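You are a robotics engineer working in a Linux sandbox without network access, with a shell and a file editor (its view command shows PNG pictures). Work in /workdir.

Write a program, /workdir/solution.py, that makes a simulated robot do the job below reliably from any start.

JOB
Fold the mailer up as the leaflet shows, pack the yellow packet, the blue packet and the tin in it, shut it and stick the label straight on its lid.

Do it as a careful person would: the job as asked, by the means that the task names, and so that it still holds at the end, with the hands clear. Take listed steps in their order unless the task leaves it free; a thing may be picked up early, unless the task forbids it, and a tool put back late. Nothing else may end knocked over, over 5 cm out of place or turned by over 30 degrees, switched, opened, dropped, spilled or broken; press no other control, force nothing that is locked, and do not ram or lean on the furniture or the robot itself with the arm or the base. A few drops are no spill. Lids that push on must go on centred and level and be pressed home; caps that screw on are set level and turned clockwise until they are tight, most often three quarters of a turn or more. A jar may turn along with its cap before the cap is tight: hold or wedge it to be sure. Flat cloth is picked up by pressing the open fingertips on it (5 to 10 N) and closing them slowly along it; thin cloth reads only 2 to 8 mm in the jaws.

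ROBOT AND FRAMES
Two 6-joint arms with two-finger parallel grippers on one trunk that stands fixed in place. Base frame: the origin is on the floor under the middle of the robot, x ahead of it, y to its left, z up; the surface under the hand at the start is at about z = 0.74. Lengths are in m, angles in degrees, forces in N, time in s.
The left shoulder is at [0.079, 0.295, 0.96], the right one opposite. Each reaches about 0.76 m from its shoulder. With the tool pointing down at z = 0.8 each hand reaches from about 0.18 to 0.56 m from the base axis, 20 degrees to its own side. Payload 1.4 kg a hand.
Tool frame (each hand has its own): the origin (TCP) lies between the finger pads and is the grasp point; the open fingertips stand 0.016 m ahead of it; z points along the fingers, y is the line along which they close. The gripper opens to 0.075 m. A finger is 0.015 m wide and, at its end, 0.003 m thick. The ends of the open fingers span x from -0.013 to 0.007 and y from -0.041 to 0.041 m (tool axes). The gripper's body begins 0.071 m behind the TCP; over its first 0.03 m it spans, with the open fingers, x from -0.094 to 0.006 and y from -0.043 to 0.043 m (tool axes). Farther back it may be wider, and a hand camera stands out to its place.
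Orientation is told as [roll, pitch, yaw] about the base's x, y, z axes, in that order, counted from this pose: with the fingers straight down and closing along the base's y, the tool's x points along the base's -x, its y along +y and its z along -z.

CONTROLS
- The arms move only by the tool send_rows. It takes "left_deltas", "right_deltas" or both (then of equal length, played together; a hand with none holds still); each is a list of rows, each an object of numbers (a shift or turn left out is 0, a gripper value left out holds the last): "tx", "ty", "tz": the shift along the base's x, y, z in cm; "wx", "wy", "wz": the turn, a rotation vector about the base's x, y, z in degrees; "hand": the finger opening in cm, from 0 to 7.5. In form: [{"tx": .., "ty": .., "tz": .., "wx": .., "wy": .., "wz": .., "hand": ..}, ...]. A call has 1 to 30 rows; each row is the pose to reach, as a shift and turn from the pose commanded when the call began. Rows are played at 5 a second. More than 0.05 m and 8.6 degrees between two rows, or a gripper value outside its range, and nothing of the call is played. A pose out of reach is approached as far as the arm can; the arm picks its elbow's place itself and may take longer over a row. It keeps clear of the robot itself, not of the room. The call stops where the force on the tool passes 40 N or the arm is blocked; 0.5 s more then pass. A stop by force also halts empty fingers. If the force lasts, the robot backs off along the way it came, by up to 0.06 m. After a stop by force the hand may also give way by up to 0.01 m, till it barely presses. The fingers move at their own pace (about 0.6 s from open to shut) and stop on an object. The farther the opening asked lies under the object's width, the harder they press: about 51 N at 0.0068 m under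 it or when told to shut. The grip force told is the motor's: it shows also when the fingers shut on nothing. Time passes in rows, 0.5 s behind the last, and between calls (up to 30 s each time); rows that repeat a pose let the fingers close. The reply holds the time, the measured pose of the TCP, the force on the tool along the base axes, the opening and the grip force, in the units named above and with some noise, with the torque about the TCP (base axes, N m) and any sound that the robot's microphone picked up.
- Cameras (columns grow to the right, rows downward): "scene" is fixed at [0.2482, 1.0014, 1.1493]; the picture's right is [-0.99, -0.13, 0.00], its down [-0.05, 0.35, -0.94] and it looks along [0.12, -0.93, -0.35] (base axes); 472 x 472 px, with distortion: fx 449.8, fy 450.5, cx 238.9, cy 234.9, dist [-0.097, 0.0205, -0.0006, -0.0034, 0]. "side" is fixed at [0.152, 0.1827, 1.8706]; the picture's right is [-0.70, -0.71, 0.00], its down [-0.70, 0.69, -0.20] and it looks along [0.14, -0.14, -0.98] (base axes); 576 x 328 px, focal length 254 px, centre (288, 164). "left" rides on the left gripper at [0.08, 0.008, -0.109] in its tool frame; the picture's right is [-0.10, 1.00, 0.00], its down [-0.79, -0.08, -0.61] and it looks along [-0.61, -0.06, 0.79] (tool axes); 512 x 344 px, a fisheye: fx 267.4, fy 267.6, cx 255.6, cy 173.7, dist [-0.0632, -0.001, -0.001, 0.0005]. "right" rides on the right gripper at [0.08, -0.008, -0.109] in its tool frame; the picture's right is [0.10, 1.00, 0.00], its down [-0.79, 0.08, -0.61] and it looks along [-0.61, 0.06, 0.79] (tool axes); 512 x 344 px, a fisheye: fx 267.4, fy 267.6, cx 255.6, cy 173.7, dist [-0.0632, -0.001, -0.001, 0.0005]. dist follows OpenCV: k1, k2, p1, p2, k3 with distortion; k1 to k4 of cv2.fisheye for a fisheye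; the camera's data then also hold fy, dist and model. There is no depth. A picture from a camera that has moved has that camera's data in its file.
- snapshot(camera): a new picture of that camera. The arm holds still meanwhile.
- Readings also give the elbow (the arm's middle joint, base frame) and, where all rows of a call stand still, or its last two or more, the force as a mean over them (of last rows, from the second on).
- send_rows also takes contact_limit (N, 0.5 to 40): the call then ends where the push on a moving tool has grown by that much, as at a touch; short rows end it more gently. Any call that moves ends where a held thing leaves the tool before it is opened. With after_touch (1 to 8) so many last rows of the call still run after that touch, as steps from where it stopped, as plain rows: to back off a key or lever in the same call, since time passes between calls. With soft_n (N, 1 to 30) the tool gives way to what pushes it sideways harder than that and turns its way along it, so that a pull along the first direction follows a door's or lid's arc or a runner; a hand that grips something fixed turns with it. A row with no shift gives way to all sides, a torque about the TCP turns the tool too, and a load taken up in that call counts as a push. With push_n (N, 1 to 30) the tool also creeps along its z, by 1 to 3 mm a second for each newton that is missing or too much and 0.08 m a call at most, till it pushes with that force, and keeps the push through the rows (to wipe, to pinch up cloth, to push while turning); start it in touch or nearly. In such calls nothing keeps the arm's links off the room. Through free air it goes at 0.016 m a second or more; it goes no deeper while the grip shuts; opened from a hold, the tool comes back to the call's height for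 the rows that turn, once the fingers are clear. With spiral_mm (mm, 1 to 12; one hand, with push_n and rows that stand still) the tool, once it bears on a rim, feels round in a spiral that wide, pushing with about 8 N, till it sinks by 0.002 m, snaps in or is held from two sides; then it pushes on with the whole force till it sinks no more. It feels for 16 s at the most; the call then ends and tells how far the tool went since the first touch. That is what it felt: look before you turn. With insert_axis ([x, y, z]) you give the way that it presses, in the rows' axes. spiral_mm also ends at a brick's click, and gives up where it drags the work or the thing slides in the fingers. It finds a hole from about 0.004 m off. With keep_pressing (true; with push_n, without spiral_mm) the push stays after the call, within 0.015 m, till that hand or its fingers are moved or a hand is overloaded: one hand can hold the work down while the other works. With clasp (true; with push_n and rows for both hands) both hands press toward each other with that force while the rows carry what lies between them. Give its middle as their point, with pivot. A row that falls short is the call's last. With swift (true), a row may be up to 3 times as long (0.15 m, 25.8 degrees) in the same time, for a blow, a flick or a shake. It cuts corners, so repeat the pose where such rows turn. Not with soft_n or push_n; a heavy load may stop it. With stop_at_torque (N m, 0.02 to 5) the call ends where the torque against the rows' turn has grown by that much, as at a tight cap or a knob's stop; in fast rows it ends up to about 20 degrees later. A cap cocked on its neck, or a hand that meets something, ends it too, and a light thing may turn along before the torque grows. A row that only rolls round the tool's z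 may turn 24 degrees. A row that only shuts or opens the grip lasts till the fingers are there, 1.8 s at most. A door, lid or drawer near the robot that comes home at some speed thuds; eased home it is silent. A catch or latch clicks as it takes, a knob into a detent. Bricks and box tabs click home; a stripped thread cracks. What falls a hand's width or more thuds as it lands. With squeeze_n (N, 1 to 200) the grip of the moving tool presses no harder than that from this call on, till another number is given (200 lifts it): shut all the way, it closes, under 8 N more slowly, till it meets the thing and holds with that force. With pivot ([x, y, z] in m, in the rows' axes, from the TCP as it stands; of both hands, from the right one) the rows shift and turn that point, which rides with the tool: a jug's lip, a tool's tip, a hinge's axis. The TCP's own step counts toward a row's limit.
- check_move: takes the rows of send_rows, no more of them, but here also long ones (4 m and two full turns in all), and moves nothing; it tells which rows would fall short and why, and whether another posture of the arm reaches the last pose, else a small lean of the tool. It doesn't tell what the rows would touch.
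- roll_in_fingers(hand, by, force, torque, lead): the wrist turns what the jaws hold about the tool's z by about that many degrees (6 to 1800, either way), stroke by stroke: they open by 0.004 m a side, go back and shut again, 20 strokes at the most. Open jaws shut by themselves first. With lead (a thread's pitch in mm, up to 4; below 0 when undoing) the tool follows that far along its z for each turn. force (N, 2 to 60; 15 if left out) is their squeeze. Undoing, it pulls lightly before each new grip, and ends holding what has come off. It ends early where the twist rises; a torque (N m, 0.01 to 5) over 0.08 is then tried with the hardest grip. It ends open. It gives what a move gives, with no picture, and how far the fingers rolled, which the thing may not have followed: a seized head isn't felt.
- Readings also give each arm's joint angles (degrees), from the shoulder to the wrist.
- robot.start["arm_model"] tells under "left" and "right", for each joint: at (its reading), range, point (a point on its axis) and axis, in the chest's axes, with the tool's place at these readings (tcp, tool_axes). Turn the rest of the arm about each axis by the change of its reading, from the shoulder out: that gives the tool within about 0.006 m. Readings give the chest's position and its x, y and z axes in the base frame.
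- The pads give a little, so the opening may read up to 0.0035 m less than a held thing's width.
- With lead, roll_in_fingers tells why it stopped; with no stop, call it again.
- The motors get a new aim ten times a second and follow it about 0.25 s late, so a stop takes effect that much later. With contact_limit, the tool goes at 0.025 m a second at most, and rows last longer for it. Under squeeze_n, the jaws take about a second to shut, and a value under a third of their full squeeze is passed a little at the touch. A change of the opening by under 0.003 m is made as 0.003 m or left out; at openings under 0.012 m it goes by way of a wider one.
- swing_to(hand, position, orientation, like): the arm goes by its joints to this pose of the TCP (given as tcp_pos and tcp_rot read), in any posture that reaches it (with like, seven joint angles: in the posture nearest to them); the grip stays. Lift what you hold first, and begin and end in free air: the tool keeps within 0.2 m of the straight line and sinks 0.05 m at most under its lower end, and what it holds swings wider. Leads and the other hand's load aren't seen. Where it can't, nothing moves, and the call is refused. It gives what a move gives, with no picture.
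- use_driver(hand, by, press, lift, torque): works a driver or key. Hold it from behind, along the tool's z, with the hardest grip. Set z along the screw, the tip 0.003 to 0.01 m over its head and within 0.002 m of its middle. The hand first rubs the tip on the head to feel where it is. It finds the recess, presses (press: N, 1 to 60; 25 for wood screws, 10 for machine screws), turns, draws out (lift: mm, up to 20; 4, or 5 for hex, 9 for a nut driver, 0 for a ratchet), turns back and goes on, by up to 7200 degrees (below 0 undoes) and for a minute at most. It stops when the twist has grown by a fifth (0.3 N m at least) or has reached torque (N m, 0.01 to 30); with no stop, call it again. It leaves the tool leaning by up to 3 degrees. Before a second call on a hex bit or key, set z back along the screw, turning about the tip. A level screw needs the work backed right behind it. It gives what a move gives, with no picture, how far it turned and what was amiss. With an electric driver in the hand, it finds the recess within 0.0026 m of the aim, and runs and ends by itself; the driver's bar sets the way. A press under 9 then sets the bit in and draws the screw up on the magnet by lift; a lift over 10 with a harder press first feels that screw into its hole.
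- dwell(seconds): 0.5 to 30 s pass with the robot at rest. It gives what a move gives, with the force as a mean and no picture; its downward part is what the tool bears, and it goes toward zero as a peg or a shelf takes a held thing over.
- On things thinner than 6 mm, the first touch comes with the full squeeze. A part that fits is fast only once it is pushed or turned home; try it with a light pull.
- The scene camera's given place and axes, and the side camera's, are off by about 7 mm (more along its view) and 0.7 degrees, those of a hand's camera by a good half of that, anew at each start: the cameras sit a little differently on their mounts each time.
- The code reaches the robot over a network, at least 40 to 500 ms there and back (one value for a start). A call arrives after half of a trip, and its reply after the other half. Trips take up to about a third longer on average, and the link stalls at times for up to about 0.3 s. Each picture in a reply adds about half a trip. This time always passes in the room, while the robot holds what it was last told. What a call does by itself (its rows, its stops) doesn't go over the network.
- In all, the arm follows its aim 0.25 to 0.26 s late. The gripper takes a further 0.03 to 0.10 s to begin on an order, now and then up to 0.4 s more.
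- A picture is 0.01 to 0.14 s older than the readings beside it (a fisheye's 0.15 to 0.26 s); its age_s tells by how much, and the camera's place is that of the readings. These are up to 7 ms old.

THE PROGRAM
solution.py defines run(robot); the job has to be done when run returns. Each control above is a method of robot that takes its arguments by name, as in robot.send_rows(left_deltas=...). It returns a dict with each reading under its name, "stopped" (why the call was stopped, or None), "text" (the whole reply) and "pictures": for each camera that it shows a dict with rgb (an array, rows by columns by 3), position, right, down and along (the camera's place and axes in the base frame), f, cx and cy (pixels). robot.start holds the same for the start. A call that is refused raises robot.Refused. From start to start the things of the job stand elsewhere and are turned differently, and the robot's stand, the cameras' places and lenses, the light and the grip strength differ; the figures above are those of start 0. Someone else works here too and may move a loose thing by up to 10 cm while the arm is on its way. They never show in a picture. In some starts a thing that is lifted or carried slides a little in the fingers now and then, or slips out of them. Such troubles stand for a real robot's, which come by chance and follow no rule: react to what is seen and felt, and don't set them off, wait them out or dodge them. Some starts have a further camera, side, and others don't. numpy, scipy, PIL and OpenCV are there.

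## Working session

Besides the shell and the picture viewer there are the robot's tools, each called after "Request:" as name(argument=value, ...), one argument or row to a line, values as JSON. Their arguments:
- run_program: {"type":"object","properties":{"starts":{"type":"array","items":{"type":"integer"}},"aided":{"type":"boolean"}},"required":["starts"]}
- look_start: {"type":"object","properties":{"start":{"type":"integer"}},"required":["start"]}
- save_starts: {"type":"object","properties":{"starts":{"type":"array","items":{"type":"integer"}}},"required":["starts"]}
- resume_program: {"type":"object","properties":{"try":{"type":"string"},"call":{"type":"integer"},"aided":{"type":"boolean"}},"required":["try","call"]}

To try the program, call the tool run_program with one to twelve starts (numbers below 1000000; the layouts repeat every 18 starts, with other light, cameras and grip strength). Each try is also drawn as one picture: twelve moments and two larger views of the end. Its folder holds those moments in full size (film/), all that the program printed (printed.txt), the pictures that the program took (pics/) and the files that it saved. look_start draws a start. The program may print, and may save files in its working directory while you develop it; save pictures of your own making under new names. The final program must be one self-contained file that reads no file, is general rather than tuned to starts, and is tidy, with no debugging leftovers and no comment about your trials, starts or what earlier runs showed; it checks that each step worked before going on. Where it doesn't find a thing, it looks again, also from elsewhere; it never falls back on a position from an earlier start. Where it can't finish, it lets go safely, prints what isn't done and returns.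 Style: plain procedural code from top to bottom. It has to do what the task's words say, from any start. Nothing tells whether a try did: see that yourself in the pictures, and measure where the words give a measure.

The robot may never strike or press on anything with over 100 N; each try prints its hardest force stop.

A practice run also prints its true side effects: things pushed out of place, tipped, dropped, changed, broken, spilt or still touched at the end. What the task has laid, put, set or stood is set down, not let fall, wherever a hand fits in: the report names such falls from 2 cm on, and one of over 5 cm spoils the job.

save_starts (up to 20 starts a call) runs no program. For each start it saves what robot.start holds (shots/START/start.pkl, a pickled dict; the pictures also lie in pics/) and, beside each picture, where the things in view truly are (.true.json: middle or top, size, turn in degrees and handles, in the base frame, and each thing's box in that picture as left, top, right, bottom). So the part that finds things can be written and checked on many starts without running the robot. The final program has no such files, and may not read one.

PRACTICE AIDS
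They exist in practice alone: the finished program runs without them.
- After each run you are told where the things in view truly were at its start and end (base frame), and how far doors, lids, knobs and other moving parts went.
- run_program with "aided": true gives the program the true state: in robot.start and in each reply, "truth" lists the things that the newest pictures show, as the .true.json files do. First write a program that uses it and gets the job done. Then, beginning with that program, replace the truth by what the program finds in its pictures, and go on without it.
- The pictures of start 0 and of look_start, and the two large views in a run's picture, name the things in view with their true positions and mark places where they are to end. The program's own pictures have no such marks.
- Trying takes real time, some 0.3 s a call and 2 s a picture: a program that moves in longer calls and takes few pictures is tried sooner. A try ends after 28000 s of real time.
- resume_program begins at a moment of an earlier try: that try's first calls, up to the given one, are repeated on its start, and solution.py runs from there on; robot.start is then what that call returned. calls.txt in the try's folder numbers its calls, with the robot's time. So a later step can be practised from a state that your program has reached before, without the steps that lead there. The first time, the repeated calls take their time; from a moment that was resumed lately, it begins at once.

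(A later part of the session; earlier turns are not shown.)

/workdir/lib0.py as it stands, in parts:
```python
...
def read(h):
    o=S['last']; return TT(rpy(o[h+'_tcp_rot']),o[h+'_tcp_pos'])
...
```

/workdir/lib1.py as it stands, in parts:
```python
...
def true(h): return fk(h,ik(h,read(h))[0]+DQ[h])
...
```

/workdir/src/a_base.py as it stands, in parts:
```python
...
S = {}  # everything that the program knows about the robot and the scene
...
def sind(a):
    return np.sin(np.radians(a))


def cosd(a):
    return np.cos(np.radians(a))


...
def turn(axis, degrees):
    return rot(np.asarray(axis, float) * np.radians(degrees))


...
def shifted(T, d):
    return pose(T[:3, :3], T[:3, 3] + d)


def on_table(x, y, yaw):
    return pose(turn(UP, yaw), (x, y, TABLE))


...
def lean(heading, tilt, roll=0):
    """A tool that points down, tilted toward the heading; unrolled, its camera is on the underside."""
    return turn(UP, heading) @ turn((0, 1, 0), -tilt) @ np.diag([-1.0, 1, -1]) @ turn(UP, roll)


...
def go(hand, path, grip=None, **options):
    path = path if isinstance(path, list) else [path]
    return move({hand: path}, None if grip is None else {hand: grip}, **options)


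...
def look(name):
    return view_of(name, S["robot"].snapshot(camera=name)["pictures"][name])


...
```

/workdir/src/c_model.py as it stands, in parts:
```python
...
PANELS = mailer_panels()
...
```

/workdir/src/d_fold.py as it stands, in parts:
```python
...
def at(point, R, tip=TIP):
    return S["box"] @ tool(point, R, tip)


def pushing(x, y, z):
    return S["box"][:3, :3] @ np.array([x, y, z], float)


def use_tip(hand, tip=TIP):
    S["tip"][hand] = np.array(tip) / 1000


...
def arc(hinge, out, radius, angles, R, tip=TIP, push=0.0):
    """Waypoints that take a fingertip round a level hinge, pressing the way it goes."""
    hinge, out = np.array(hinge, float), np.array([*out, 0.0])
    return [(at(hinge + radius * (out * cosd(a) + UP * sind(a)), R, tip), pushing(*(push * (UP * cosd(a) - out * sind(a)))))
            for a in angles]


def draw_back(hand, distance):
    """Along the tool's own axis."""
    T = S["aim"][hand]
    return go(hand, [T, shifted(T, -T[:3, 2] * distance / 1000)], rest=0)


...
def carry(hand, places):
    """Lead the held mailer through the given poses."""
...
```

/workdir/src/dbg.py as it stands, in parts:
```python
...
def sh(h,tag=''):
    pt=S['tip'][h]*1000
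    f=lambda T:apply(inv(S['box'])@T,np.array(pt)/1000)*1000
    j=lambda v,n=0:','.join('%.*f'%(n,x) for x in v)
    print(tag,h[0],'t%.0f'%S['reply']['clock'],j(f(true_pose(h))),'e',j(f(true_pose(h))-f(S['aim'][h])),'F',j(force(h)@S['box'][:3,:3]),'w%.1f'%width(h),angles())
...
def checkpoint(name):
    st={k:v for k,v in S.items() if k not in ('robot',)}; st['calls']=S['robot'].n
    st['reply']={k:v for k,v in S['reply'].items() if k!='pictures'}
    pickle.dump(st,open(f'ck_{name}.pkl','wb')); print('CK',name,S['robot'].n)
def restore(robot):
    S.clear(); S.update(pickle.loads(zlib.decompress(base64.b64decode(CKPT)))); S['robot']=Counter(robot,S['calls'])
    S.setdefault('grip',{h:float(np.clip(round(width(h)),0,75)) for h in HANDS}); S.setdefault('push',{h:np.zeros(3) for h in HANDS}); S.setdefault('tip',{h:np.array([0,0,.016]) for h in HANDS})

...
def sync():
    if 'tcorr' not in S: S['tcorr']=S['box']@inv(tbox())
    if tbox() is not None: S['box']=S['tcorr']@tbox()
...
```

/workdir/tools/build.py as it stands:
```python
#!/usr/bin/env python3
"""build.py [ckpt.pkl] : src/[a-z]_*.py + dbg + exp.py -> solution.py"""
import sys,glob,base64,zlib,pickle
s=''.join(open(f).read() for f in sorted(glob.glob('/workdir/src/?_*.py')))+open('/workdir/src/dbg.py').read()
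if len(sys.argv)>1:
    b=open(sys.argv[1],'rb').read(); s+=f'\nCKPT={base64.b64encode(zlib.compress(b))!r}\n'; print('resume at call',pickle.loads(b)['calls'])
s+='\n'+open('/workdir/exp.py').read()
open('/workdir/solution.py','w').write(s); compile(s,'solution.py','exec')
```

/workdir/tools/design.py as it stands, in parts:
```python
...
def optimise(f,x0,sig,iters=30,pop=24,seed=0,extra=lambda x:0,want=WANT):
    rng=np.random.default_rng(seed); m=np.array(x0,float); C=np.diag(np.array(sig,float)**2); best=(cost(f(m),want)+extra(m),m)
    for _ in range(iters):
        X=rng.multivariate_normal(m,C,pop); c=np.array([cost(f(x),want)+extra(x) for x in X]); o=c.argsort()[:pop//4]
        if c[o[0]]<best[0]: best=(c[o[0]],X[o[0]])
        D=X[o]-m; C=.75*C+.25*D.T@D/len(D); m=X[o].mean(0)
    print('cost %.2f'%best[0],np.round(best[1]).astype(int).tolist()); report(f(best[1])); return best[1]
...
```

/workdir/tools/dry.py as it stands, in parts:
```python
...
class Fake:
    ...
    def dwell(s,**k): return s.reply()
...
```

```bash
cd /workdir && cat tools/design.py; python3 -c "
import json
t=json.load(open('shots/5/pics/000_scene.true.json'))
for x in (t if isinstance(t,list) else t.get('things',t)): print(x)
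" | cut -c1-420
```

```text
"""offline clearance model. from design import *"""
import glob,sys,numpy as np
exec(''.join(open(f).read() for f in sorted(glob.glob('/workdir/src/?_*.py'))))
from scipy.spatial import ConvexHull
np.set_printoptions(precision=1,suppress=True,linewidth=200)
S.update(offset={h:np.zeros(6) for h in HANDS})
LEV=[(16,-7,2),(0,-20,5),(-15,-33,9),(-35,-50,17),(-55,-90,22),(-62,-90,22)]  # z, xmin, thickness
def _hull(V):
    V=np.array(V,float); H=ConvexHull(V); E=np.unique(np.round(H.equations,6),axis=0)
    pts=[]
    for tri in H.simplices:
        a,b,c=V[tri]; n=int(max(np.linalg.norm(b-a),np.linalg.norm(c-a),np.linalg.norm(c-b))/14)+1
        pts+=[a+(b-a)*i/n+(c-a)*j/n for i in range(n+1) for j in range(n+1-i)]
    pts=np.array(pts); _,i=np.unique(np.round(pts/9),axis=0,return_index=True)
    return V,E,np.r_[V,pts[i]]
def _box(x,y,z): return [(a,b,c) for a in x for b in y for c in z]
FING={s:[_hull([(x,s*y,z) for z,x0,t in pr for x in (x0,6) for y in (0,t)]) for pr in (LEV[0:3],LEV[2:4],LEV[3:6])] for s in (1,-1)}
BODY=[_hull(_box((-94,6),(-43,43),(-62,-90))),_hull([(-44+30*np.cos(a),30*np.sin(a),z) for a in np.arange(8)*np.pi/4 for z in (-88,-190)]),
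      _hull(_box((-20,70),(-14,14),(-110,-126))),_hull(_box((66,100),(-24,24),(-100,-132)))]
def parts(w): return [(V,E,P,np.array([0,s*w/2,0])) for s in (1,-1) for V,E,P in FING[s]]+[(V,E,P,np.zeros(3)) for V,E,P in BODY]
def sdf(T,w,P,skip=0):
    """mm distance of base points P (m) from gripper at T, opening w mm; skip=1 leaves out the last 31 mm of the fingers, 2 the last 51"""
    Q=(P-T[:3,3])@T[:3,:3]*1000; d=np.full(len(Q),999.)
    for i,(V,E,_,o) in enumerate(parts(w)):
        if i<6 and i%3<skip: continue
        d=np.minimum(d,((Q-o)@E[:,:3].T+E[:,3]).max(1))
    return d
_pc={}
def gpoints(T,w,verts=False):
    k=(round(w),verts)
    if k not in _pc: _pc[k]=np.vstack([(V if verts else P)+o for V,E,P,o in parts(w)])/1000
    return apply(T,_pc[k])
def links(h,T):
    p=chain(h,ik(h,T)[0])[0]; return [(p[0],p[1],.042),(p[1],p[2],.038),(p[2],p[3],.038)]
def capd(L,P):
    d=np.full(len(P),999.)
    for a,b,r in L:
        t=np.clip((P-a)@(b-a)/((b-a)@(b-a)),0,1); d=np.minimum(d,(np.linalg.norm(P-a-t[:,None]*(b-a),axis=1)-r)*1000)
    return d
def _samples(poly):
    poly=np.array(poly,np.float32); P=[*poly]+[a+(b-a)*s for a,b in zip(poly,np.roll(poly,-1,0)) for s in np.arange(0,1,5/np.linalg.norm(b-a))]
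    lo,hi=poly.min(0),poly.max(0)
    P+=[(x,y) for x in np.arange(lo[0]+6,hi[0],12) for y in np.arange(lo[1]+6,hi[1],12) if cv2.pointPolygonTest(poly,(float(x),float(y)),False)>0]
    return np.c_[np.array(P)/1000,np.full(len(P),CARD/2)]
SAMP={n:_samples(p[3]) for n,p in PANELS.items()}
def check(box,angles,hands,touch={},extra=None):
    """hands: {h:(T,w mm)}; touch: {h:{panel: skip level}} -> dict of clearances (mm) and joint margins (deg)"""
    F=folded(angles); out={}
    PP={n:apply(box@F[n],SAMP[n]) for n in PANELS}; allp=np.vstack(list(PP.values())); idx=np.cumsum([0]+[len(v) for v in PP.values()])
    L={h:links(h,T) for h,(T,w) in hands.items()}
    for h,(T,w) in hands.items():
        d=np.minimum(sdf(T,w,allp),capd(L[h][1:],allp))-1.35; best=(999,'')
        for i,n in enumerate(PP):
            m=d[idx[i]:idx[i+1]].min(); k=touch.get(h,{}).get(n,0)
            if k: m=99 if k>2 else sdf(T,w,PP[n],k).min()-1.35+(4 if k==1 else 0)
            if m<best[0]: best=(m,n)
        out[h[0]+' card']=best
        V=gpoints(T,w,True); far=((V-T[:3,3])@T[:3,2])<-0.03
        out[h[0]+' table']=(min((V[far,2].min()-TABLE)*1000,min((min(a[2],b[2])-r-TABLE)*1000 for a,b,r in L[h][1:])),'')
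        P=np.vstack([V]+[[b] for a,b,r in L[h][1:]]); r=np.r_[np.zeros(len(V)),.04,.04]
        e=np.c_[P[:,0]-.145,abs(P[:,1])-.45,abs(P[:,2]-.865)-.03]; out[h[0]+' plate']=((np.linalg.norm(np.maximum(e,0),axis=1)+np.minimum(e.max(1),0)-r).min()*1000,'')
        q,m=ik(h,T); out[h[0]+' joint']=(m,'q%d'%(np.minimum(q-LIMITS[:,0],LIMITS[:,1]-q).argmin()+1) if q[2]+BEND-.3>np.radians(m)+1e-6 else 'far')
        if extra is not None: out[h[0]+' extra']=(min(sdf(T,w,extra).min(),capd(L[h][1:],extra).min()),'')
    if len(hands)==2:
        (a,(Ta,wa)),(b,(Tb,wb))=hands.items(); Pa,Pb=gpoints(Ta,wa),gpoints(Tb,wb)
        C=np.vstack([np.linspace(p,q,8) for p,q,r in L[b]])
        out['hands']=(min(sdf(Ta,wa,Pb).min(),capd(L[a],Pb).min(),capd(L[b],Pa).min(),capd(L[a],C).min()-40),'')
    return out
WANT={'card':10,'table':12,'plate':35,'joint':14,'hands':35,'extra':20}
def worst(states):
    W={}
    for i,s in enumerate(states):
        for k,(v,n) in check(*s).items():
            if k not in W or v<W[k][0]: W[k]=(v,n,i)
    return W
def cost(states,want=WANT):
    c=0
    for s in states:
        for k,(v,n) in check(*s).items():
            w=want[k.split()[-1]]; c+=max(0,1-v/w)**2+0.01*np.exp(-np.clip(v/w,0,9))
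    return c
def report(states): print('  '.join(f'{k}={v:.0f}{"("+n+")" if n else ""}@{i}' for k,(v,n,i) in worst(states).items() if v<60))
def optimise(f,x0,sig,iters=30,pop=24,seed=0,extra=lambda x:0,want=WANT):
    rng=np.random.default_rng(seed); m=np.array(x0,float); C=np.diag(np.array(sig,float)**2); best=(cost(f(m),want)+extra(m),m)
    for _ in range(iters):
        X=rng.multivariate_normal(m,C,pop); c=np.array([cost(f(x),want)+extra(x) for x in X]); o=c.argsort()[:pop//4]
        if c[o[0]]<best[0]: best=(c[o[0]],X[o[0]])
        D=X[o]-m; C=.75*C+.25*D.T@D/len(D); m=X[o].mean(0)
    print('cost %.2f'%best[0],np.round(best[1]).astype(int).tolist()); report(f(best[1])); return best[1]
def draw(states,name='/workdir/tmp/a.png',eye=(1,0.0,0.75),size=330,k=520,cols=4):
    ims=[]; R=axes(-np.array(eye,float),cross(-np.array(eye,float),UP)*1.0)
    for box,angles,hands,*_ in states:
        F=folded(angles); c=box[:3,3]+[0,0,.08]; polys=[]
        for n,p in PANELS.items(): polys.append((apply(box@F[n],np.c_[np.array(p[3])/1000,np.zeros(len(p[3]))]),(190,160,250),0))
        for h,(T,w) in hands.items():
            for V,E,P,o in parts(w): polys.append((apply(T,(V+o)/1000),(200,120,60) if h=='left' else (60,170,60),1))
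            for a,b,r in links(h,T)[1:]: polys.append((np.vstack([p+r*np.array([np.cos(t)*R[:,0]+np.sin(t)*R[:,1] for t in np.arange(8)*np.pi/4]) for p in (a,b)]),(210,210,210),1))
        im=np.full((size,size,3),255,np.uint8)
        for P,col,hull in sorted(polys,key=lambda p:-(p[0].mean(0)@R[:,2])+(0 if p[0][:,2].max()>TABLE+.005 else -9)):
            px=(((P-c)@R)[:,:2]*k+size/2).astype(np.int32); px=cv2.convexHull(px) if hull else px
            cv2.fillPoly(im,[px],col); cv2.polylines(im,[px],True,(0,0,0))
        ims.append(im)
    ims+=[ims[0]*0]*(-len(ims)%cols); cv2.imwrite(name,np.vstack([np.hstack(ims[i:i+cols]) for i in range(0,len(ims),cols)]))
LAB={0:(0.346,-0.384,-119),2:(0.405,-0.336,-126),5:(0.266,-0.317,-97),9:(0.372,-0.199,-118),10:(0.268,-0.288,-102),11:(.467,-.322,-115),13:(0.399,-0.279,-112),15:(.566,-.298,-123),16:(0.425,-0.234,-127),17:(.532,-.321,-107)}
def feeder(s):
    T=on_table(*LAB[s]); return apply(T,np.array([(x,y,.077) for x in np.linspace(-.06,.06,7) for y in np.linspace(-.021,.097,7)]+[(x,-.045,.077) for x in (-.03,0,.03)]+[(-.06,y,z) for y in np.linspace(-.021,.097,7) for z in (.01,.04)]))
FEED=np.vstack([feeder(s) for s in (9,10,13,15,16)])
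def spatula(heading,psi,phi,sigma,sgn):
    fwd=np.array([cosd(heading),sind(heading),0]); R=axes(-UP,sgn*cross(fwd,-UP))
    return turn(UP,sgn*psi)@R@turn((1,0,0),-sgn*phi)@turn((0,1,0),-sigma)
def grasp(angles,panel,x,y,heading,roll): return folded(angles)[panel]@tool((x,y,1.35),lean(heading,90,roll),(0,0,0))
{'name': 'mailer', 'centre': [0.397, -0.002, 0.741], 'size': [0.181, 0.108, 0.003], 'yaw': 6.0, 'tilt': 0, 'foot_top_z': [0.74, 0.743], 'box': [248, 219, 327, 247]}
{'name': 'packet', 'centre': [0.563, 0.312, 0.748], 'size': [0.116, 0.046, 0.016], 'yaw': 127.0, 'tilt': 0, 'foot_top_z': [0.74, 0.756], 'box': [154, 265, 187, 306]}
{'name': 'mailer inside', 'top': [0.397, 0.002, 0.743], 'size': [0.137, 0.081], 'yaw': 6.0}
{'name': 'packet', 'centre': [0.331, 0.41, 0.748], 'size': [0.116, 0.046, 0.016], 'yaw': 55.0, 'tilt': 0, 'foot_top_z': [0.74, 0.756], 'box': [231, 318, 302, 365]}
{'name': 'tin', 'centre': [0.487, 0.504, 0.748], 'size': [0.116, 0.046, 0.016], 'yaw': 121.0, 'tilt': 0, 'foot_top_z': [0.74, 0.756], 'box': [142, 328, 174, 385]}
{'name': 'label', 'centre': [0.266, -0.317, 0.815], 'size': [0.06, 0.09, 0.0], 'yaw': -97.0, 'tilt': 0, 'foot_top_z': [0.814, 0.816], 'box': [343, 164, 378, 176]}
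{'name': 'label feeder', 'centre': [0.304, -0.322, 0.777], 'size': [0.12, 0.118, 0.075], 'yaw': -97.0, 'tilt': 0, 'foot_top_z': [0.74, 0.815], 'box': [320, 160, 372, 201]}
{'name': 'mailer tuck flap', 'centre': [0.369, 0.261, 0.741], 'handles': [[0.366, 0.286, 0.741]], 'moves': 'turns', 'axis': [0.99, 0.11, 0.0], 'pivot': [0.373, 0.228, 0.741], 'now': -0.0, 'shut_open': [90.0, 0.0], 'box': [231, 278, 310, 306]}
{'name': 'mailer left lid wing', 'centre': [0.272, 0.164, 0.741], 'handles': [[0.242, 0.17, 0.741]], 'moves': 'turns', 'axis': [-0.11, 0.99, 0.0], 'pivot': [0.299, 0.166, 0.741], 'now': 0.0, 'shut_open': [90.0, 0.0], 'box': [312, 262, 345, 286]}
{'name': 'mailer lid', 'centre': [0.378, 0.176, 0.741], 'moves': 'turns', 'axis': [0.99, 0.11, 0.0], 'pivot': [0.384, 0.124, 0.741], 'now': -0.0, 'shut_open': [90.0, 0.0], 'box': [235, 253, 317, 289]}
{'name': 'mailer left back ear', 'centre': [0.277, 0.074, 0.741], 'handles': [[0.259, 0.069, 0.741]], 'moves': 'turns', 'axis': [-0.11, 0.99, 0.0], 'pivot': [0.301, 0.079, 0.741], 'now': 0.0, 'shut_open': [90.0, 0.0], 'box': [321, 247, 344, 264]}
{'name': 'mailer back wall', 'centre': [0.388, 0.088, 0.741], 'moves': 'turns', 'axis': [0.99, 0.11, 0.0], 'pivot': [0.391, 0.051, 0.741], 'now': -0.0, 'shut_open': [90.0, 0.0], 'box': [242, 238, 323, 263]}
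{'name': 'mailer right lid wing', 'centre': [0.484, 0.187, 0.741], 'handles': [[0.512, 0.199, 0.741]], 'moves': 'turns', 'axis': [0.11, -0.99, 0.0], 'pivot': [0.457, 0.183, 0.741], 'now': 0.0, 'shut_open': [90.0, 0.0], 'box': [210, 254, 246, 276]}
{'name': 'mailer right back ear', 'centre': [0.499, 0.098, 0.741], 'handles': [[0.517, 0.096, 0.741]], 'moves': 'turns', 'axis': [0.11, -0.99, 0.0], 'pivot': [0.474, 0.098, 0.741], 'now': 0.0, 'shut_open': [90.0, 0.0], 'box': [224, 237, 250, 253]}
{'name': 'mailer left outer wall', 'centre': [0.27, -0.016, 0.741], 'moves': 'turns', 'axis': [-0.11, 0.99, 0.0], 'pivot': [0.307, -0.012, 0.741], 'now': -0.0, 'shut_open': [90.0, 0.0], 'box': [325, 226, 357, 251]}
{'name': 'mailer left front ear', 'centre': [0.296, -0.103, 0.741], 'handles': [[0.278, -0.101, 0.741]], 'moves': 'turns', 'axis': [-0.11, 0.99, 0.0], 'pivot': [0.32, -0.102, 0.741], 'now': -0.0, 'shut_open': [90.0, 0.0], 'box': [327, 215, 347, 227]}
```

```bash
cd /workdir
cat > exp.py <<'E'
def run(robot):
    restore(robot); robot=S['robot']
    for i in range(2):
        S['reply']=robot.dwell(seconds=10); sh('left','dwell')
    # left hand works the back wall via the lid, from behind and from the front
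    hinge,out=(0,54,1.4),(0,1); R=lean(-80,60,-90)
    for a in (92,105):
        go('left',arc(hinge,out,100,[65,75,a],R),step=.008,rest=5); sh('left','push %d'%a)
        go('left',arc(hinge,out,100,[75,65,55],R),step=.008,rest=5); sh('left','rel')
    S['reply']=robot.dwell(seconds=8); sh('left','dwell')
    go('left',shifted(S['aim']['left'],pushing(0,.05,0)),rest=0)
    # right hand opens the front wall from inside
    R=lean(90,15,90); hinge,out=(0,-54,1.4),(0,-1); use_tip('right')
    go('right',[at((0,-110,110),lean(90,45,90)),at((0,-40,100),R),at((0,-40,62),R)],0,rest=0)
    for a in (74,64,50):
        go('right',arc(hinge,out,62,[95,a],R),step=.008,rest=3); sh('right','pull %d'%a)
        go('right',arc(hinge,out,62,[100],R),step=.008,rest=3); sh('right','rel')
E
python3 tools/build.py runs/037_start5/ck_back.pkl && python3 tools/dry.py
```

```text
resume at call 92
limits: 0 [] [] {'left': 29, 'right': 23}
```

Request:
resume_program(
  try="037_start5",
  call=92,
  aided=true,
)

```text
start 5: the program ran to its end; ended at 311 s after 15 calls; force stops 0; side effects: none; picture: runs/038_start5/film.png
truly, at the start (base frame, m): mailer middle [0.397, -0.002, 0.741], turned 6.0 degrees; packet middle [0.563, 0.312, 0.748], turned 127.0 degrees; mailer inside top [0.397, 0.002, 0.743], turned 6.0 degrees; packet middle [0.331, 0.41, 0.748], turned 55.0 degrees; tin middle [0.487, 0.504, 0.748], turned 121.0 degrees; label middle [0.266, -0.317, 0.815], turned -97.0 degrees; label feeder middle [0.304, -0.322, 0.777], turned -97.0 degrees; mailer tuck flap middle [0.369, 0.261, 0.741], turned to -0.0 degrees (shut 90.0, open 0.0); mailer left lid wing middle [0.272, 0.164, 0.741], turned to 0.0 degrees (shut 90.0, open 0.0); mailer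 lid middle [0.378, 0.176, 0.741], turned to -0.0 degrees (shut 90.0, open 0.0); mailer left back ear middle [0.277, 0.074, 0.741], turned to 0.0 degrees (shut 90.0, open 0.0); mailer back wall middle [0.388, 0.088, 0.741], turned to -0.0 degrees (shut 90.0, open 0.0); mailer right lid wing middle [0.484, 0.187, 0.741], turned to 0.0 degrees (shut 90.0, open 0.0); mailer right back ear middle [0.499, 0.098, 0.741], turned to 0.0 degrees (shut 90.0, open 0.0); mailer left outer wall middle [0.27, -0.016, 0.741], turned to -0.0 degrees (shut 90.0, open 0.0); mailer left front ear middle [0.296, -0.103, 0.741], turned to -0.0 degrees (shut 90.0, open 0.0)
truly, at the end (base frame, m): mailer middle [0.404, -0.036, 0.741], turned 9.0 degrees; packet middle [0.563, 0.312, 0.748], turned 127.0 degrees; mailer inside top [0.404, -0.032, 0.743], turned 9.0 degrees; packet middle [0.331, 0.41, 0.748], turned 55.0 degrees; tin middle [0.487, 0.504, 0.748], turned 121.0 degrees; label middle [0.266, -0.317, 0.815], turned -97.0 degrees; mailer front wall middle [0.414, -0.099, 0.776], turned to 73.6 degrees (shut 90.0, open 0.0); mailer back wall middle [0.395, 0.024, 0.778], turned to 80.7 degrees (shut 90.0, open 0.0); mailer lid middle [0.393, 0.037, 0.865], turned to 0.6 degrees (shut 90.0, open 0.0); mailer right front ear middle [0.524, -0.083, 0.775], turned to -1.2 degrees (shut 90.0, open 0.0); mailer left front ear middle [0.304, -0.116, 0.775], turned to -1.2 degrees (shut 90.0, open 0.0); mailer right back ear middle [0.505, 0.04, 0.776], turned to -1.0 degrees (shut 90.0, open 0.0); mailer left back ear middle [0.285, 0.007, 0.776], turned to -1.0 degrees (shut 90.0, open 0.0); mailer right lid wing middle [0.499, 0.053, 0.865], turned to 0.0 degrees (shut 90.0, open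 0.0); mailer left lid wing middle [0.288, 0.021, 0.865], turned to 0.1 degrees (shut 90.0, open 0.0); mailer right outer wall middle [0.53, -0.016, 0.742], turned to 0.0 degrees (shut 90.0, open 0.0)
truly, parts that move: mailer tuck flap turns from 90 (shut) to 0 (open) degrees: -0 at the start, -0 to 3.9 on the way, 1.2 at the end; mailer left lid wing turns from 90 (shut) to 0 (open) degrees: 0 at the start, 0 to 0.1 on the way, 0.1 at the end; mailer lid turns from 90 (shut) to 0 (open) degrees: -0 at the start, -0 to 9.4 on the way, 0.6 at the end; mailer left back ear turns from 90 (shut) to 0 (open) degrees: 0 at the start, -7.2 to 0.1 on the way, -1 at the end; mailer back wall turns from 90 (shut) to 0 (open) degrees: -0 at the start, -0 to 139.8 on the way, 80.7 at the end; mailer right lid wing turns from 90 (shut) to 0 (open) degrees: 0 at the start, 0 to 0.1 on the way, 0 at the end; mailer right back ear turns from 90 (shut) to 0 (open) degrees: 0 at the start, -7.2 to 0.1 on the way, -1 at the end; mailer left outer wall turns from 90 (shut) to 0 (open) degrees: -0 at the start, -0 to 0.4 on the way, 0 at the end
dwell l t254 -11,134,95 e -3,2,0 F 0,-0,-1 w0.0 fw=84 bw=80 |400 -3 741 7 t0
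dwell l t265 -11,134,95 e -3,2,1 F 0,-0,-0 w0.0 fw=84 bw=80 |400 -3 741 7 t0
push 92 l t269 -0,51,101 e -0,1,-0 F -1,1,0 w0.0 fw=84 bw=84 |402 -21 741 8 t0
rel l t273 -1,112,83 e -1,1,-1 F -0,-0,0 w0.0 fw=84 bw=81 |402 -21 741 8 t0
push 105 l t277 -1,29,98 e -1,1,-0 F -1,1,0 w0.0 fw=84 bw=88 |404 -36 741 9 t0
rel l t282 -1,112,84 e -1,1,0 F 0,-0,1 w0.0 fw=84 bw=81 |404 -36 741 9 t0
dwell l t291 -1,113,84 e -1,1,0 F -0,-0,0 w0.0 fw=84 bw=81 |404 -36 741 9 t0
pull 74 r t297 -2,-72,59 e -2,-1,-2 F 1,1,-0 w0.0 fw=84 bw=81 |404 -36 741 9 t0
rel r t300 -0,-44,63 e -0,-0,1 F -3,-1,0 w0.0 fw=84 bw=81 |404 -36 741 9 t0
pull 64 r t302 1,-82,55 e 1,-1,-2 F 1,1,-1 w0.0 fw=84 bw=81 |404 -36 741 9 t0
rel r t305 1,-42,63 e 1,1,1 F -3,-1,0 w0.0 fw=84 bw=81 |404 -36 741 9 t0
pull 50 r t308 0,-94,47 e 0,0,-2 F 2,1,-0 w0.0 fw=74 bw=81 |404 -36 741 9 t0
rel r t311 -1,-43,62 e -1,0,-0 F -2,-1,0 w0.0 fw=74 bw=81 |404 -36 741 9 t0
```

```bash
cd /workdir
python3 - <<'E'
import pickle,numpy as np
np.set_printoptions(precision=3,suppress=True)
s=pickle.load(open('runs/036_start5/ck_pinch.pkl','rb')); print(s.keys(), s.get('grip'), s['tip'], s['calls'])
print(s['reply']['text'][:1500])
for t in s['truth']: print({k:v for k,v in t.items() if k in('name','centre','now','shut_open','pivot')})
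E
tail -22 runs/036_start5/printed.txt
```

```text
dict_keys(['reply', 'white', 'offset', 'mount', 'slack', 'push', 'tip', 'sent', 'aim', 'truth', 'box', 'tcorr', 'calls', 'grip']) {'left': np.float64(0.0), 'right': np.float64(0.0)} {'left': array([0.   , 0.   , 0.016]), 'right': array([0.   , 0.   , 0.016])} 122
clock: 310.9
left_tcp_pos: [0.337, 0.2, 0.7897]
left_tcp_rot: [-1.7, -38.8, -79.5]
left_ft_force: [-0.3, 1.9, -0.3]
left_mean force: [0.05, 1.48, -0.22]
left_ft_torque: [-0.38, -0.07, 0.08]
left_grip_width: 0.0021
left_finger_force: 57.1
left_joint angles: [6.5, 16.5, 0.0, 137.4, 14.9, 52.6, -69.8]
left_elbow: [0.1542, 0.2889, 1.2131]
right_tcp_pos: [0.3876, 0.0841, 0.7981]
right_tcp_rot: [2.4, -14.7, 7.7]
right_ft_force: [-1.2, -0.6, 1.2]
right_mean force: [0.4, -0.3, 1.47]
right_ft_torque: [0.34, -0.01, -0.01]
right_grip_width: 0.0084
right_finger_force: 43.7
right_joint angles: [48.9, 56.5, 0.0, 61.9, 48.9, 97.8, 40.1]
right_elbow: [0.2181, -0.1189, 1.106]
right joints allow a turn about the tool's z of: [70.0, -160.0]
chest position: [-0.0, -0.0001, 0.96]
chest axes: [[1.0, 0.0, 0.0], [0.0, 1.0, 0.0], [0.0, 0.0, 1.0]]
{'name': 'mailer', 'centre': [0.398, 0.17, 0.744]}
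{'name': 'packet', 'centre': [0.563, 0.312, 0.748]}
{'name': 'mailer inside'}
{'name': 'packet', 'centre': [0.315, 0.435, 0.748]}
{'name': 'tin', 'centre': [0.487, 0.504, 0.748]}
{'name': 'label', 'centre': [0.266, -0.317, 0.815]}
{'name': 'mailer right inner wall', 'centre': [0.412, 0.086, 0.782], 'pivot': [0.412, 0.085, 0.818], 'now': 120.9, 'shut_open': [90.0, 0.0]}
{'name': 'mailer right outer wall', 'centre': [0.413, 0.08, 0.778], 'pivot': [0.413, 0.081, 0.742], 'now': 90.4, 'shut_open': [90.0, 0.0]}
{'name': 'mailer right wall top', 'centre': [0.413, 0.082, 0.816], 'pivot': [0.413, 0.079, 0.814], 'now': 58.7, 'shut_open': [90.0, 0.0]}
{'name': 'mailer front wall', 'centre': [0.345, 0.16, 0.78], 'pivot': [0.345, 0.161, 0.744], 'now': 90.2, 'shut_open': [90.0, 0.0]}
{'name': 'mailer left front ear', 'centre': [0.326, 0.27, 0.782], 'pivot': [0.331, 0.246, 0.784], 'now': -1.0, 'shut_open': [90.0, 0.0]}
{'name': 'mailer right back ear', 'centre': [0.46, 0.091, 0.784], 'pivot': [0.482, 0.095, 0.775], 'now': 90.0, 'shut_open': [90.0, 0.0]}
{'name': 'mailer left outer wall', 'centre': [0.377, 0.296, 0.748], 'pivot': [0.383, 0.26, 0.747], 'now': 0.4, 'shut_open': [90.0, 0.0]}
{'name': 'mailer back wall', 'centre': [0.468, 0.181, 0.777], 'pivot': [0.451, 0.179, 0.744], 'now': 63.1, 'shut_open': [90.0, 0.0]}
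{'name': 'mailer left back ear', 'centre': [0.449, 0.291, 0.778], 'pivot': [0.454, 0.267, 0.78], 'now': -0.9, 'shut_open': [90.0, 0.0]}
{'name': 'mailer left wall top', 'centre': [0.371, 0.335, 0.75], 'pivot': [0.371, 0.332, 0.749], 'now': 0.9, 'shut_open': [90.0, 0.0]}
 l t=255 [-36.5 -56.1  36.3] err [-2.2 -2.2 -1.1] F [-0.  0.  1.] w2.1 fw=88 bw=72 | [0.399, 0.167, 0.743] -81.0 t2
ear r t=265 [ 87.4 -19.7  24.8] err [ 0.1 -2.7 -1.2] F [ 2.2 -1.   0.5] w0.0 fw=89 bw=71 | [0.401, 0.17, 0.743] -81.0 t1
ear r t=267 [ 49.9 -42.6  14.3] err [-0.8 -1.8  1.3] F [0.9 0.1 1.1] w0.0 fw=90 bw=71 | [0.4, 0.17, 0.743] -81.0 t1
ear r t=278 [87.2 14.9 22.2] err [-0.1 -2.1 -3.8] F [ 0.9  1.5 -1.1] w0.0 rbe=91 fw=91 bw=75 | [0.393, 0.169, 0.743] -81.0 t1
ear r t=280 [51.  42.8 16.1] err [0.2 2.  3.1] F [ 2.1 -3.2  1.3] w0.0 rbe=170 fw=90 bw=64 | [0.397, 0.169, 0.743] -81.0 t1
ears r t=283 [151.2  16.1  42.6] err [ 0.8 -1.5 -1.4] F [-0.7  3.  -3.1] w0.0 fw=90 rbe=90 bw=63 | [0.397, 0.169, 0.743] -81.0 t1
CK ears 109
tilted l t=288 [-33.8 -53.1  36.2] err [-4.1 -3.  -1.1] F [ 2.3 -0.7  3.7] w2.1 fw=90 low=3 bw=63 lwt=4 rbe=90 | [0.397, 0.171, 0.759] -81.0 t7
under r t=292 [226.1 -24.1  12.5] err [ 1.1 -2.1 -3.5] F [ 1.1  1.2 -0.4] w0.0 riw=6 fw=90 rwt=6 row=8 bw=63 rbe=90 | [0.398, 0.17, 0.744] -81.0 t2
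raised r t=294 [196.6 -23.   75.5] err [-0.6 -1.  -0.5] F [ 1.2 -0.8 -0.7] w0.0 riw=9 fw=90 rwt=10 row=30 bw=63 rbe=90 | [0.398, 0.17, 0.744] -81.0 t2
raised r t=297 [ 81.  -21.9 130.2] err [-0.9  0.1  3.1] F [ 2.1 -2.5  0.2] w0.0 riw=7 fw=90 rwt=8 row=90 rbe=90 bw=63 | [0.398, 0.17, 0.744] -81.0 t2
roll 12 r t=299 [ 95.7 -21.4 108.7] err [-0.3 -0.6  1.1] F [0.3 1.8 0.5] w54.8 riw=11 fw=90 rwt=13 row=90 rbe=90 bw=63 | [0.398, 0.17, 0.744] -81.0 t2
roll 50 r t=301 [ 75.  -19.9  96.4] err [1.1 0.2 0.4] F [ 2.8 -2.6  1.4] w54.8 riw=14 rwt=43 fw=90 row=90 rbe=90 bw=63 | [0.398, 0.17, 0.744] -81.0 t2
roll 90 r t=303 [ 67.8 -20.6  75.5] err [2.1 0.5 2.3] F [ 3.4 -2.6  2.1] w54.8 rwt=64 riw=31 fw=90 row=90 rbe=90 bw=63 | [0.398, 0.17, 0.744] -81.0 t2
roll 115 r t=305 [ 67.2 -20.4  60.9] err [-0.   1.4  3.8] F [ 2.7 -2.4  2. ] w49.8 riw=53 rwt=63 fw=90 row=90 rbe=90 bw=63 | [0.398, 0.17, 0.744] -81.0 t2
roll 140 r t=307 [ 74.9 -20.1  48.6] err [0.9 1.9 3.7] F [ 0.5 -0.   2.7] w34.1 riw=82 rwt=61 row=90 fw=90 rbe=91 bw=63 | [0.398, 0.17, 0.744] -81.0 t2
roll 180 r t=309 [ 88.  -18.8  41.6] err [0.5 3.2 4.6] F [0.5 0.3 1.9] w8.8 riw=120 row=90 rwt=60 fw=90 rbe=90 bw=63 | [0.398, 0.17, 0.744] -81.0 t2
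pinch r t=311 [ 87.8 -18.8  41.2] err [0.3 3.2 4.2] F [0.4 0.4 1.5] w8.4 riw=121 row=90 rwt=59 fw=90 rbe=90 bw=63 | [0.398, 0.17, 0.744] -81.0 t2
CK pinch 122
14 r t=313 [ 87.2 -19.3  41.3] err [-0.3  2.7  4.3] F [ 0.7 -1.3  0.8] w14.5 riw=116 row=90 rwt=56 fw=90 rbe=90 bw=63 | [0.398, 0.169, 0.744] -81.0 t2
end r t=316 [ 86.5 -40.6 107.1] err [-1.  -1.7  2.2] F [ 1.2 -0.3 -0.6] w30.5 fw=89 riw=68 rwt=34 row=51 rbe=88 bw=63 | [0.397, 0.166, 0.744] -81.0 t2
CK side 126
```

```bash
cd /workdir && cat > exp.py <<'E'
def run(robot):
    restore(robot); robot=S['robot']; sg=1; hand='right'
    def facing(tilt, back=0):
        return turn((1, 0, 0), back) @ lean(90 + 90 * sg, tilt, 90 * sg)
    use_tip(hand)
    go(hand,at((87.5,-19,41),facing(0,14)),13); sh(hand,'open')
    R=facing(0,40)
    go(hand,[at((87.5,5,34),facing(0,30)),at((87.5,20,30),R)],step=.012,twist=5); sh(hand,'tilted')
    go(hand,at((87.5,20,14),R),step=.004); sh(hand,'down')
    use_tip(hand,(6,0,-66))
    T=S['aim'][hand]
    for f in (8,16,24):
        go(hand,(T,pushing(0,0,-f))); sh(hand,'press %d'%f)
    look('scene'); look('left')
    go(hand,T); sh(hand,'off'); checkpoint('palm')
    go(hand,T,30); sh(hand,'open')
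E
python3 tools/build.py runs/036_start5/ck_pinch.pkl && python3 tools/dry.py
```

```text
resume at call 122
limits: 0 [] [] {'left': 38, 'right': 32}
```

Request:
resume_program(
  try="036_start5",
  call=122,
  aided=true,
)

```text
start 5: the program ran to its end; ended at 330 s after 10 calls; force stops 0; side effects: refill front is still touched; refill right inner is still touched; refill right roll is still touched; picture: runs/039_start5/film.png
truly, at the start (base frame, m): mailer middle [0.397, -0.002, 0.741], turned 6.0 degrees; packet middle [0.563, 0.312, 0.748], turned 127.0 degrees; mailer inside top [0.397, 0.002, 0.743], turned 6.0 degrees; packet middle [0.331, 0.41, 0.748], turned 55.0 degrees; tin middle [0.487, 0.504, 0.748], turned 121.0 degrees; label middle [0.266, -0.317, 0.815], turned -97.0 degrees; label feeder middle [0.304, -0.322, 0.777], turned -97.0 degrees; mailer tuck flap middle [0.369, 0.261, 0.741], turned to -0.0 degrees (shut 90.0, open 0.0); mailer left lid wing middle [0.272, 0.164, 0.741], turned to 0.0 degrees (shut 90.0, open 0.0); mailer lid middle [0.378, 0.176, 0.741], turned to -0.0 degrees (shut 90.0, open 0.0); mailer left back ear middle [0.277, 0.074, 0.741], turned to 0.0 degrees (shut 90.0, open 0.0); mailer back wall middle [0.388, 0.088, 0.741], turned to -0.0 degrees (shut 90.0, open 0.0); mailer right lid wing middle [0.484, 0.187, 0.741], turned to 0.0 degrees (shut 90.0, open 0.0); mailer right back ear middle [0.499, 0.098, 0.741], turned to 0.0 degrees (shut 90.0, open 0.0); mailer left outer wall middle [0.27, -0.016, 0.741], turned to -0.0 degrees (shut 90.0, open 0.0); mailer left front ear middle [0.296, -0.103, 0.741], turned to -0.0 degrees (shut 90.0, open 0.0)
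truly, at the end (base frame, m): mailer middle [0.405, 0.172, 0.744], turned -80.0 degrees; packet middle [0.563, 0.312, 0.748], turned 127.0 degrees; mailer inside top [0.409, 0.172, 0.746], turned -80.0 degrees; packet middle [0.315, 0.435, 0.748], turned 36.0 degrees; tin middle [0.487, 0.504, 0.748], turned 121.0 degrees; label middle [0.266, -0.317, 0.815], turned -97.0 degrees; mailer right outer wall middle [0.421, 0.081, 0.778], turned to 89.6 degrees (shut 90.0, open 0.0); mailer right inner wall middle [0.419, 0.093, 0.784], turned to 112.7 degrees (shut 90.0, open 0.0); mailer right front ear middle [0.39, 0.079, 0.777], turned to 89.5 degrees (shut 90.0, open 0.0); mailer right wall top middle [0.421, 0.082, 0.817], turned to 55.8 degrees (shut 90.0, open 0.0); mailer front wall middle [0.351, 0.161, 0.781], turned to 89.1 degrees (shut 90.0, open 0.0); mailer right back ear middle [0.468, 0.092, 0.784], turned to 89.3 degrees (shut 90.0, open 0.0); mailer left front ear middle [0.331, 0.27, 0.783], turned to -1.0 degrees (shut 90.0, open 0.0); mailer left outer wall middle [0.382, 0.297, 0.749], turned to 0.4 degrees (shut 90.0, open 0.0); mailer back wall middle [0.474, 0.183, 0.777], turned to 63.4 degrees (shut 90.0, open 0.0); mailer right lid wing middle [0.532, 0.082, 0.853], turned to 0.0 degrees (shut 90.0, open 0.0)
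truly, parts that move: mailer tuck flap turns from 90 (shut) to 0 (open) degrees: -0 at the start, -0 to -0 on the way, -0 at the end; mailer left lid wing turns from 90 (shut) to 0 (open) degrees: 0 at the start, 0 to 0.1 on the way, 0.1 at the end; mailer lid turns from 90 (shut) to 0 (open) degrees: -0 at the start, -0 to 0.4 on the way, 0.4 at the end; mailer left back ear turns from 90 (shut) to 0 (open) degrees: 0 at the start, -0.9 to 0 on the way, -0.9 at the end; mailer back wall turns from 90 (shut) to 0 (open) degrees: -0 at the start, -0 to 75.1 on the way, 63.4 at the end; mailer right lid wing turns from 90 (shut) to 0 (open) degrees: 0 at the start, 0 to 0 on the way, 0 at the end; mailer right back ear turns from 90 (shut) to 0 (open) degrees: 0 at the start, -0.9 to 169.8 on the way, 89.3 at the end; mailer left outer wall turns from 90 (shut) to 0 (open) degrees: -0 at the start, -0 to 2.6 on the way, 0.4 at the end
open r t313 85,-19,43 e -2,-0,2 F 1,-1,-0 w14.3 rfe=90 riw=116 row=90 rwt=56 fw=90 rbe=90 bw=63 |398 170 744 -81 t2
tilted r t315 87,11,27 e -0,-9,-3 F -1,-1,1 w11.6 row=90 riw=120 rfe=90 rwt=58 fw=89 rbe=90 bw=63 |404 172 744 -80 t2
down r t318 87,14,23 e -1,-6,9 F 4,-4,6 w11.6 row=90 riw=119 rfe=90 fw=89 rwt=59 rbe=90 bw=63 |404 172 744 -80 t2
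press 8 r t319 87,-43,81 e -1,-6,8 F 2,-3,13 w11.6 row=90 riw=118 rfe=90 fw=89 rwt=60 rbe=90 bw=63 |404 172 744 -80 t2
press 16 r t321 87,-44,78 e -1,-7,5 F 0,-2,23 w11.6 row=90 riw=116 rfe=90 fw=89 rwt=63 rbe=90 bw=63 |404 172 744 -80 t2
press 24 r t323 88,-46,72 e 1,-9,-1 F 2,-4,27 w11.6 row=90 riw=115 rfe=90 fw=89 rwt=64 rbe=90 bw=63 |404 172 744 -80 t2
off r t328 87,-41,82 e -1,-4,9 F 3,-4,8 w11.7 row=90 riw=116 rfe=90 fw=89 rbe=90 bw=63 |405 172 744 -80 t2
CK palm 131
open r t330 86,-42,84 e -1,-5,11 F -0,-0,1 w29.6 row=90 riw=113 rfe=90 fw=89 rbe=89 bw=63 |405 172 744 -80 t2
```

```bash
cd /workdir && cat > exp.py <<'E'
def run(robot):
    restore(robot); robot=S['robot']; sg=1; hand='right'; sync()
    T=S['aim'][hand]
    go('left',S['aim']['left'],45); draw_back('left',70); sh('left','free')
    R=lean(0,50); pad=(0,30,16); use_tip('left',pad)
    print(R[:,1])
    hinge,out=(-120,54,1.4),(0,1)
    go('left',[at((-215,-20,150),R),at((-215,135,150),R,pad),at((-180,135,130),R,pad)],60,rest=0)
    go('left',arc(hinge,out,135,[55],R,pad),step=.015); sh('left','behind')
    go('left',arc(hinge,out,135,[70,85,100],R,pad,1),step=.012); sh('left','pushed')
    for f in (8,16,24):
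        go(hand,(T,pushing(0,0,-f))); sh(hand,'press %d'%f)
    look('scene'); look('left')
    go(hand,T); sh(hand,'off'); checkpoint('palm')
    go(hand,T,30); sh(hand,'open')
E
python3 tools/build.py runs/039_start5/ck_palm.pkl && python3 tools/dry.py v
```

```text
resume at call 131
free l t328 -73,-50,93 e 0,-0,-0 F -2,1,0 w2.1 row=90 riw=116 rfe=90 fw=89 rbe=90 bw=63 |405 172 744 -80 t2
[0. 1. 0.]
behind l t328 -120,131,112 e 0,0,0 F -2,1,0 w2.1 row=90 riw=116 rfe=90 fw=89 rbe=90 bw=63 |405 172 744 -80 t2
pushed l t328 -120,31,134 e 0,0,-0 F -2,1,0 w2.1 row=90 riw=116 rfe=90 fw=89 rbe=90 bw=63 |405 172 744 -80 t2
press 8 r t328 88,-37,73 e 0,-0,0 F 3,-4,8 w11.7 row=90 riw=116 rfe=90 fw=89 rbe=90 bw=63 |405 172 744 -80 t2
press 16 r t328 88,-37,73 e 0,-0,0 F 3,-4,8 w11.7 row=90 riw=116 rfe=90 fw=89 rbe=90 bw=63 |405 172 744 -80 t2
press 24 r t328 88,-37,73 e 0,-0,0 F 3,-4,8 w11.7 row=90 riw=116 rfe=90 fw=89 rbe=90 bw=63 |405 172 744 -80 t2
off r t328 88,-37,73 e 0,-0,0 F 3,-4,8 w11.7 row=90 riw=116 rfe=90 fw=89 rbe=90 bw=63 |405 172 744 -80 t2
open r t328 88,-37,73 e 0,-0,0 F 3,-4,8 w11.7 row=90 riw=116 rfe=90 fw=89 rbe=90 bw=63 |405 172 744 -80 t2
limits: 6 ['#DBG limit left [ -29.   19.  110.   72.   46. -119.]', '#DBG limit left [ -34.   24.  102.   82.   46. -127.]'] ['#DBG limit left [ -27.   49.   60.   92.   44. -118.]'] {'left': 7, 'right': 60}
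```

```bash
cd /workdir && python3 - <<'E'
s=open('exp.py').read()
s=s.replace("R=lean(0,50); pad=(0,30,16)","R=lean(0,55,-85); pad=(6,0,10)").replace("print(R[:,1])","print(R[:,0])").replace("at((-180,135,130),R,pad)],60,","at((-180,135,130),R,pad)],0,")
open('exp.py','w').write(s)
E
python3 tools/build.py runs/039_start5/ck_palm.pkl && python3 tools/dry.py v | tail -11 | sed -n '1,3p;10,11p'
```

```text
resume at call 131
free l t328 -73,-50,93 e 0,-0,-0 F -2,1,0 w2.1 row=90 riw=116 rfe=90 fw=89 rbe=90 bw=63 |405 172 744 -80 t2
[-0.05   -0.9962 -0.0714]
behind l t328 -120,131,112 e 0,0,-0 F -2,1,0 w2.1 row=90 riw=116 rfe=90 fw=89 rbe=90 bw=63 |405 172 744 -80 t2
limits: 11 ['#DBG limit left [-34.  46.  76.  89.  42. -45.]', '#DBG limit left [-32.  53.  64.  93.  41. -42.]'] ['#DBG limit left [-19.  72.  34.  88.  36. -23.]'] {'left': -21, 'right': 60}
```

```bash
cd /workdir && sed -i 's/R=lean(0,55,-85)/R=lean(12,35,-85)/' exp.py && python3 tools/build.py runs/039_start5/ck_palm.pkl && python3 tools/dry.py; cat > tmp/d5.py <<'E'
import sys; sys.path.insert(0,'/workdir/tools')
from design import *
S['box']=box=on_table(.405,.172,-80)
def facing(tilt, back=0,sg=1): return turn((1, 0, 0), back) @ lean(90 + 90 * sg, tilt, 90 * sg)
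A={'front':90,'right outer':90,'right top':60,'right inner':120,'right front ear':90,'right back ear':90}
def f(x):
    st=[]
    for a in (55,65,90):
        r=x[3]; p=(x[4],54+r*cosd(a)+3,1.4+r*sind(a))
        st.append((box,dict(A,back=max(a,63)),{'left':(at(p,lean(*x[:3]),(6,0,14)),0),'right':(at((87.5,20,14),facing(0,40)),12)},{'left':{'left wing':1,'left back ear':1},'right':{k:3 for k in PANELS if k.startswith('right') or k=='base'}}))
    return st
x=optimise(f,[12,35,-85,120,-110],[20,12,20,15,10],extra=lambda x:(max(0,x[3]-140)/5)**2+(max(0,105-x[3])/5)**2+(max(0,-120-x[4])/5)**2+(max(0,x[4]+95)/5)**2)
E
python3 tmp/d5.py
```

```text
resume at call 131
limits: 0 [] [] {'left': 16, 'right': 60}
cost 0.06 [32, 20, -68, 140, -119]
l card=11(left wing)@0  l joint=33(q4)@0  r card=8(lid)@2  r table=39@0  r joint=54(far)@0
```

```bash
cd /workdir && sed -i 's/R=lean(12,35,-85)/R=lean(20,28,-75)/' exp.py && python3 tools/build.py runs/039_start5/ck_palm.pkl && python3 tools/dry.py
```

```text
resume at call 131
limits: 0 [] [] {'left': 24, 'right': 60}
```

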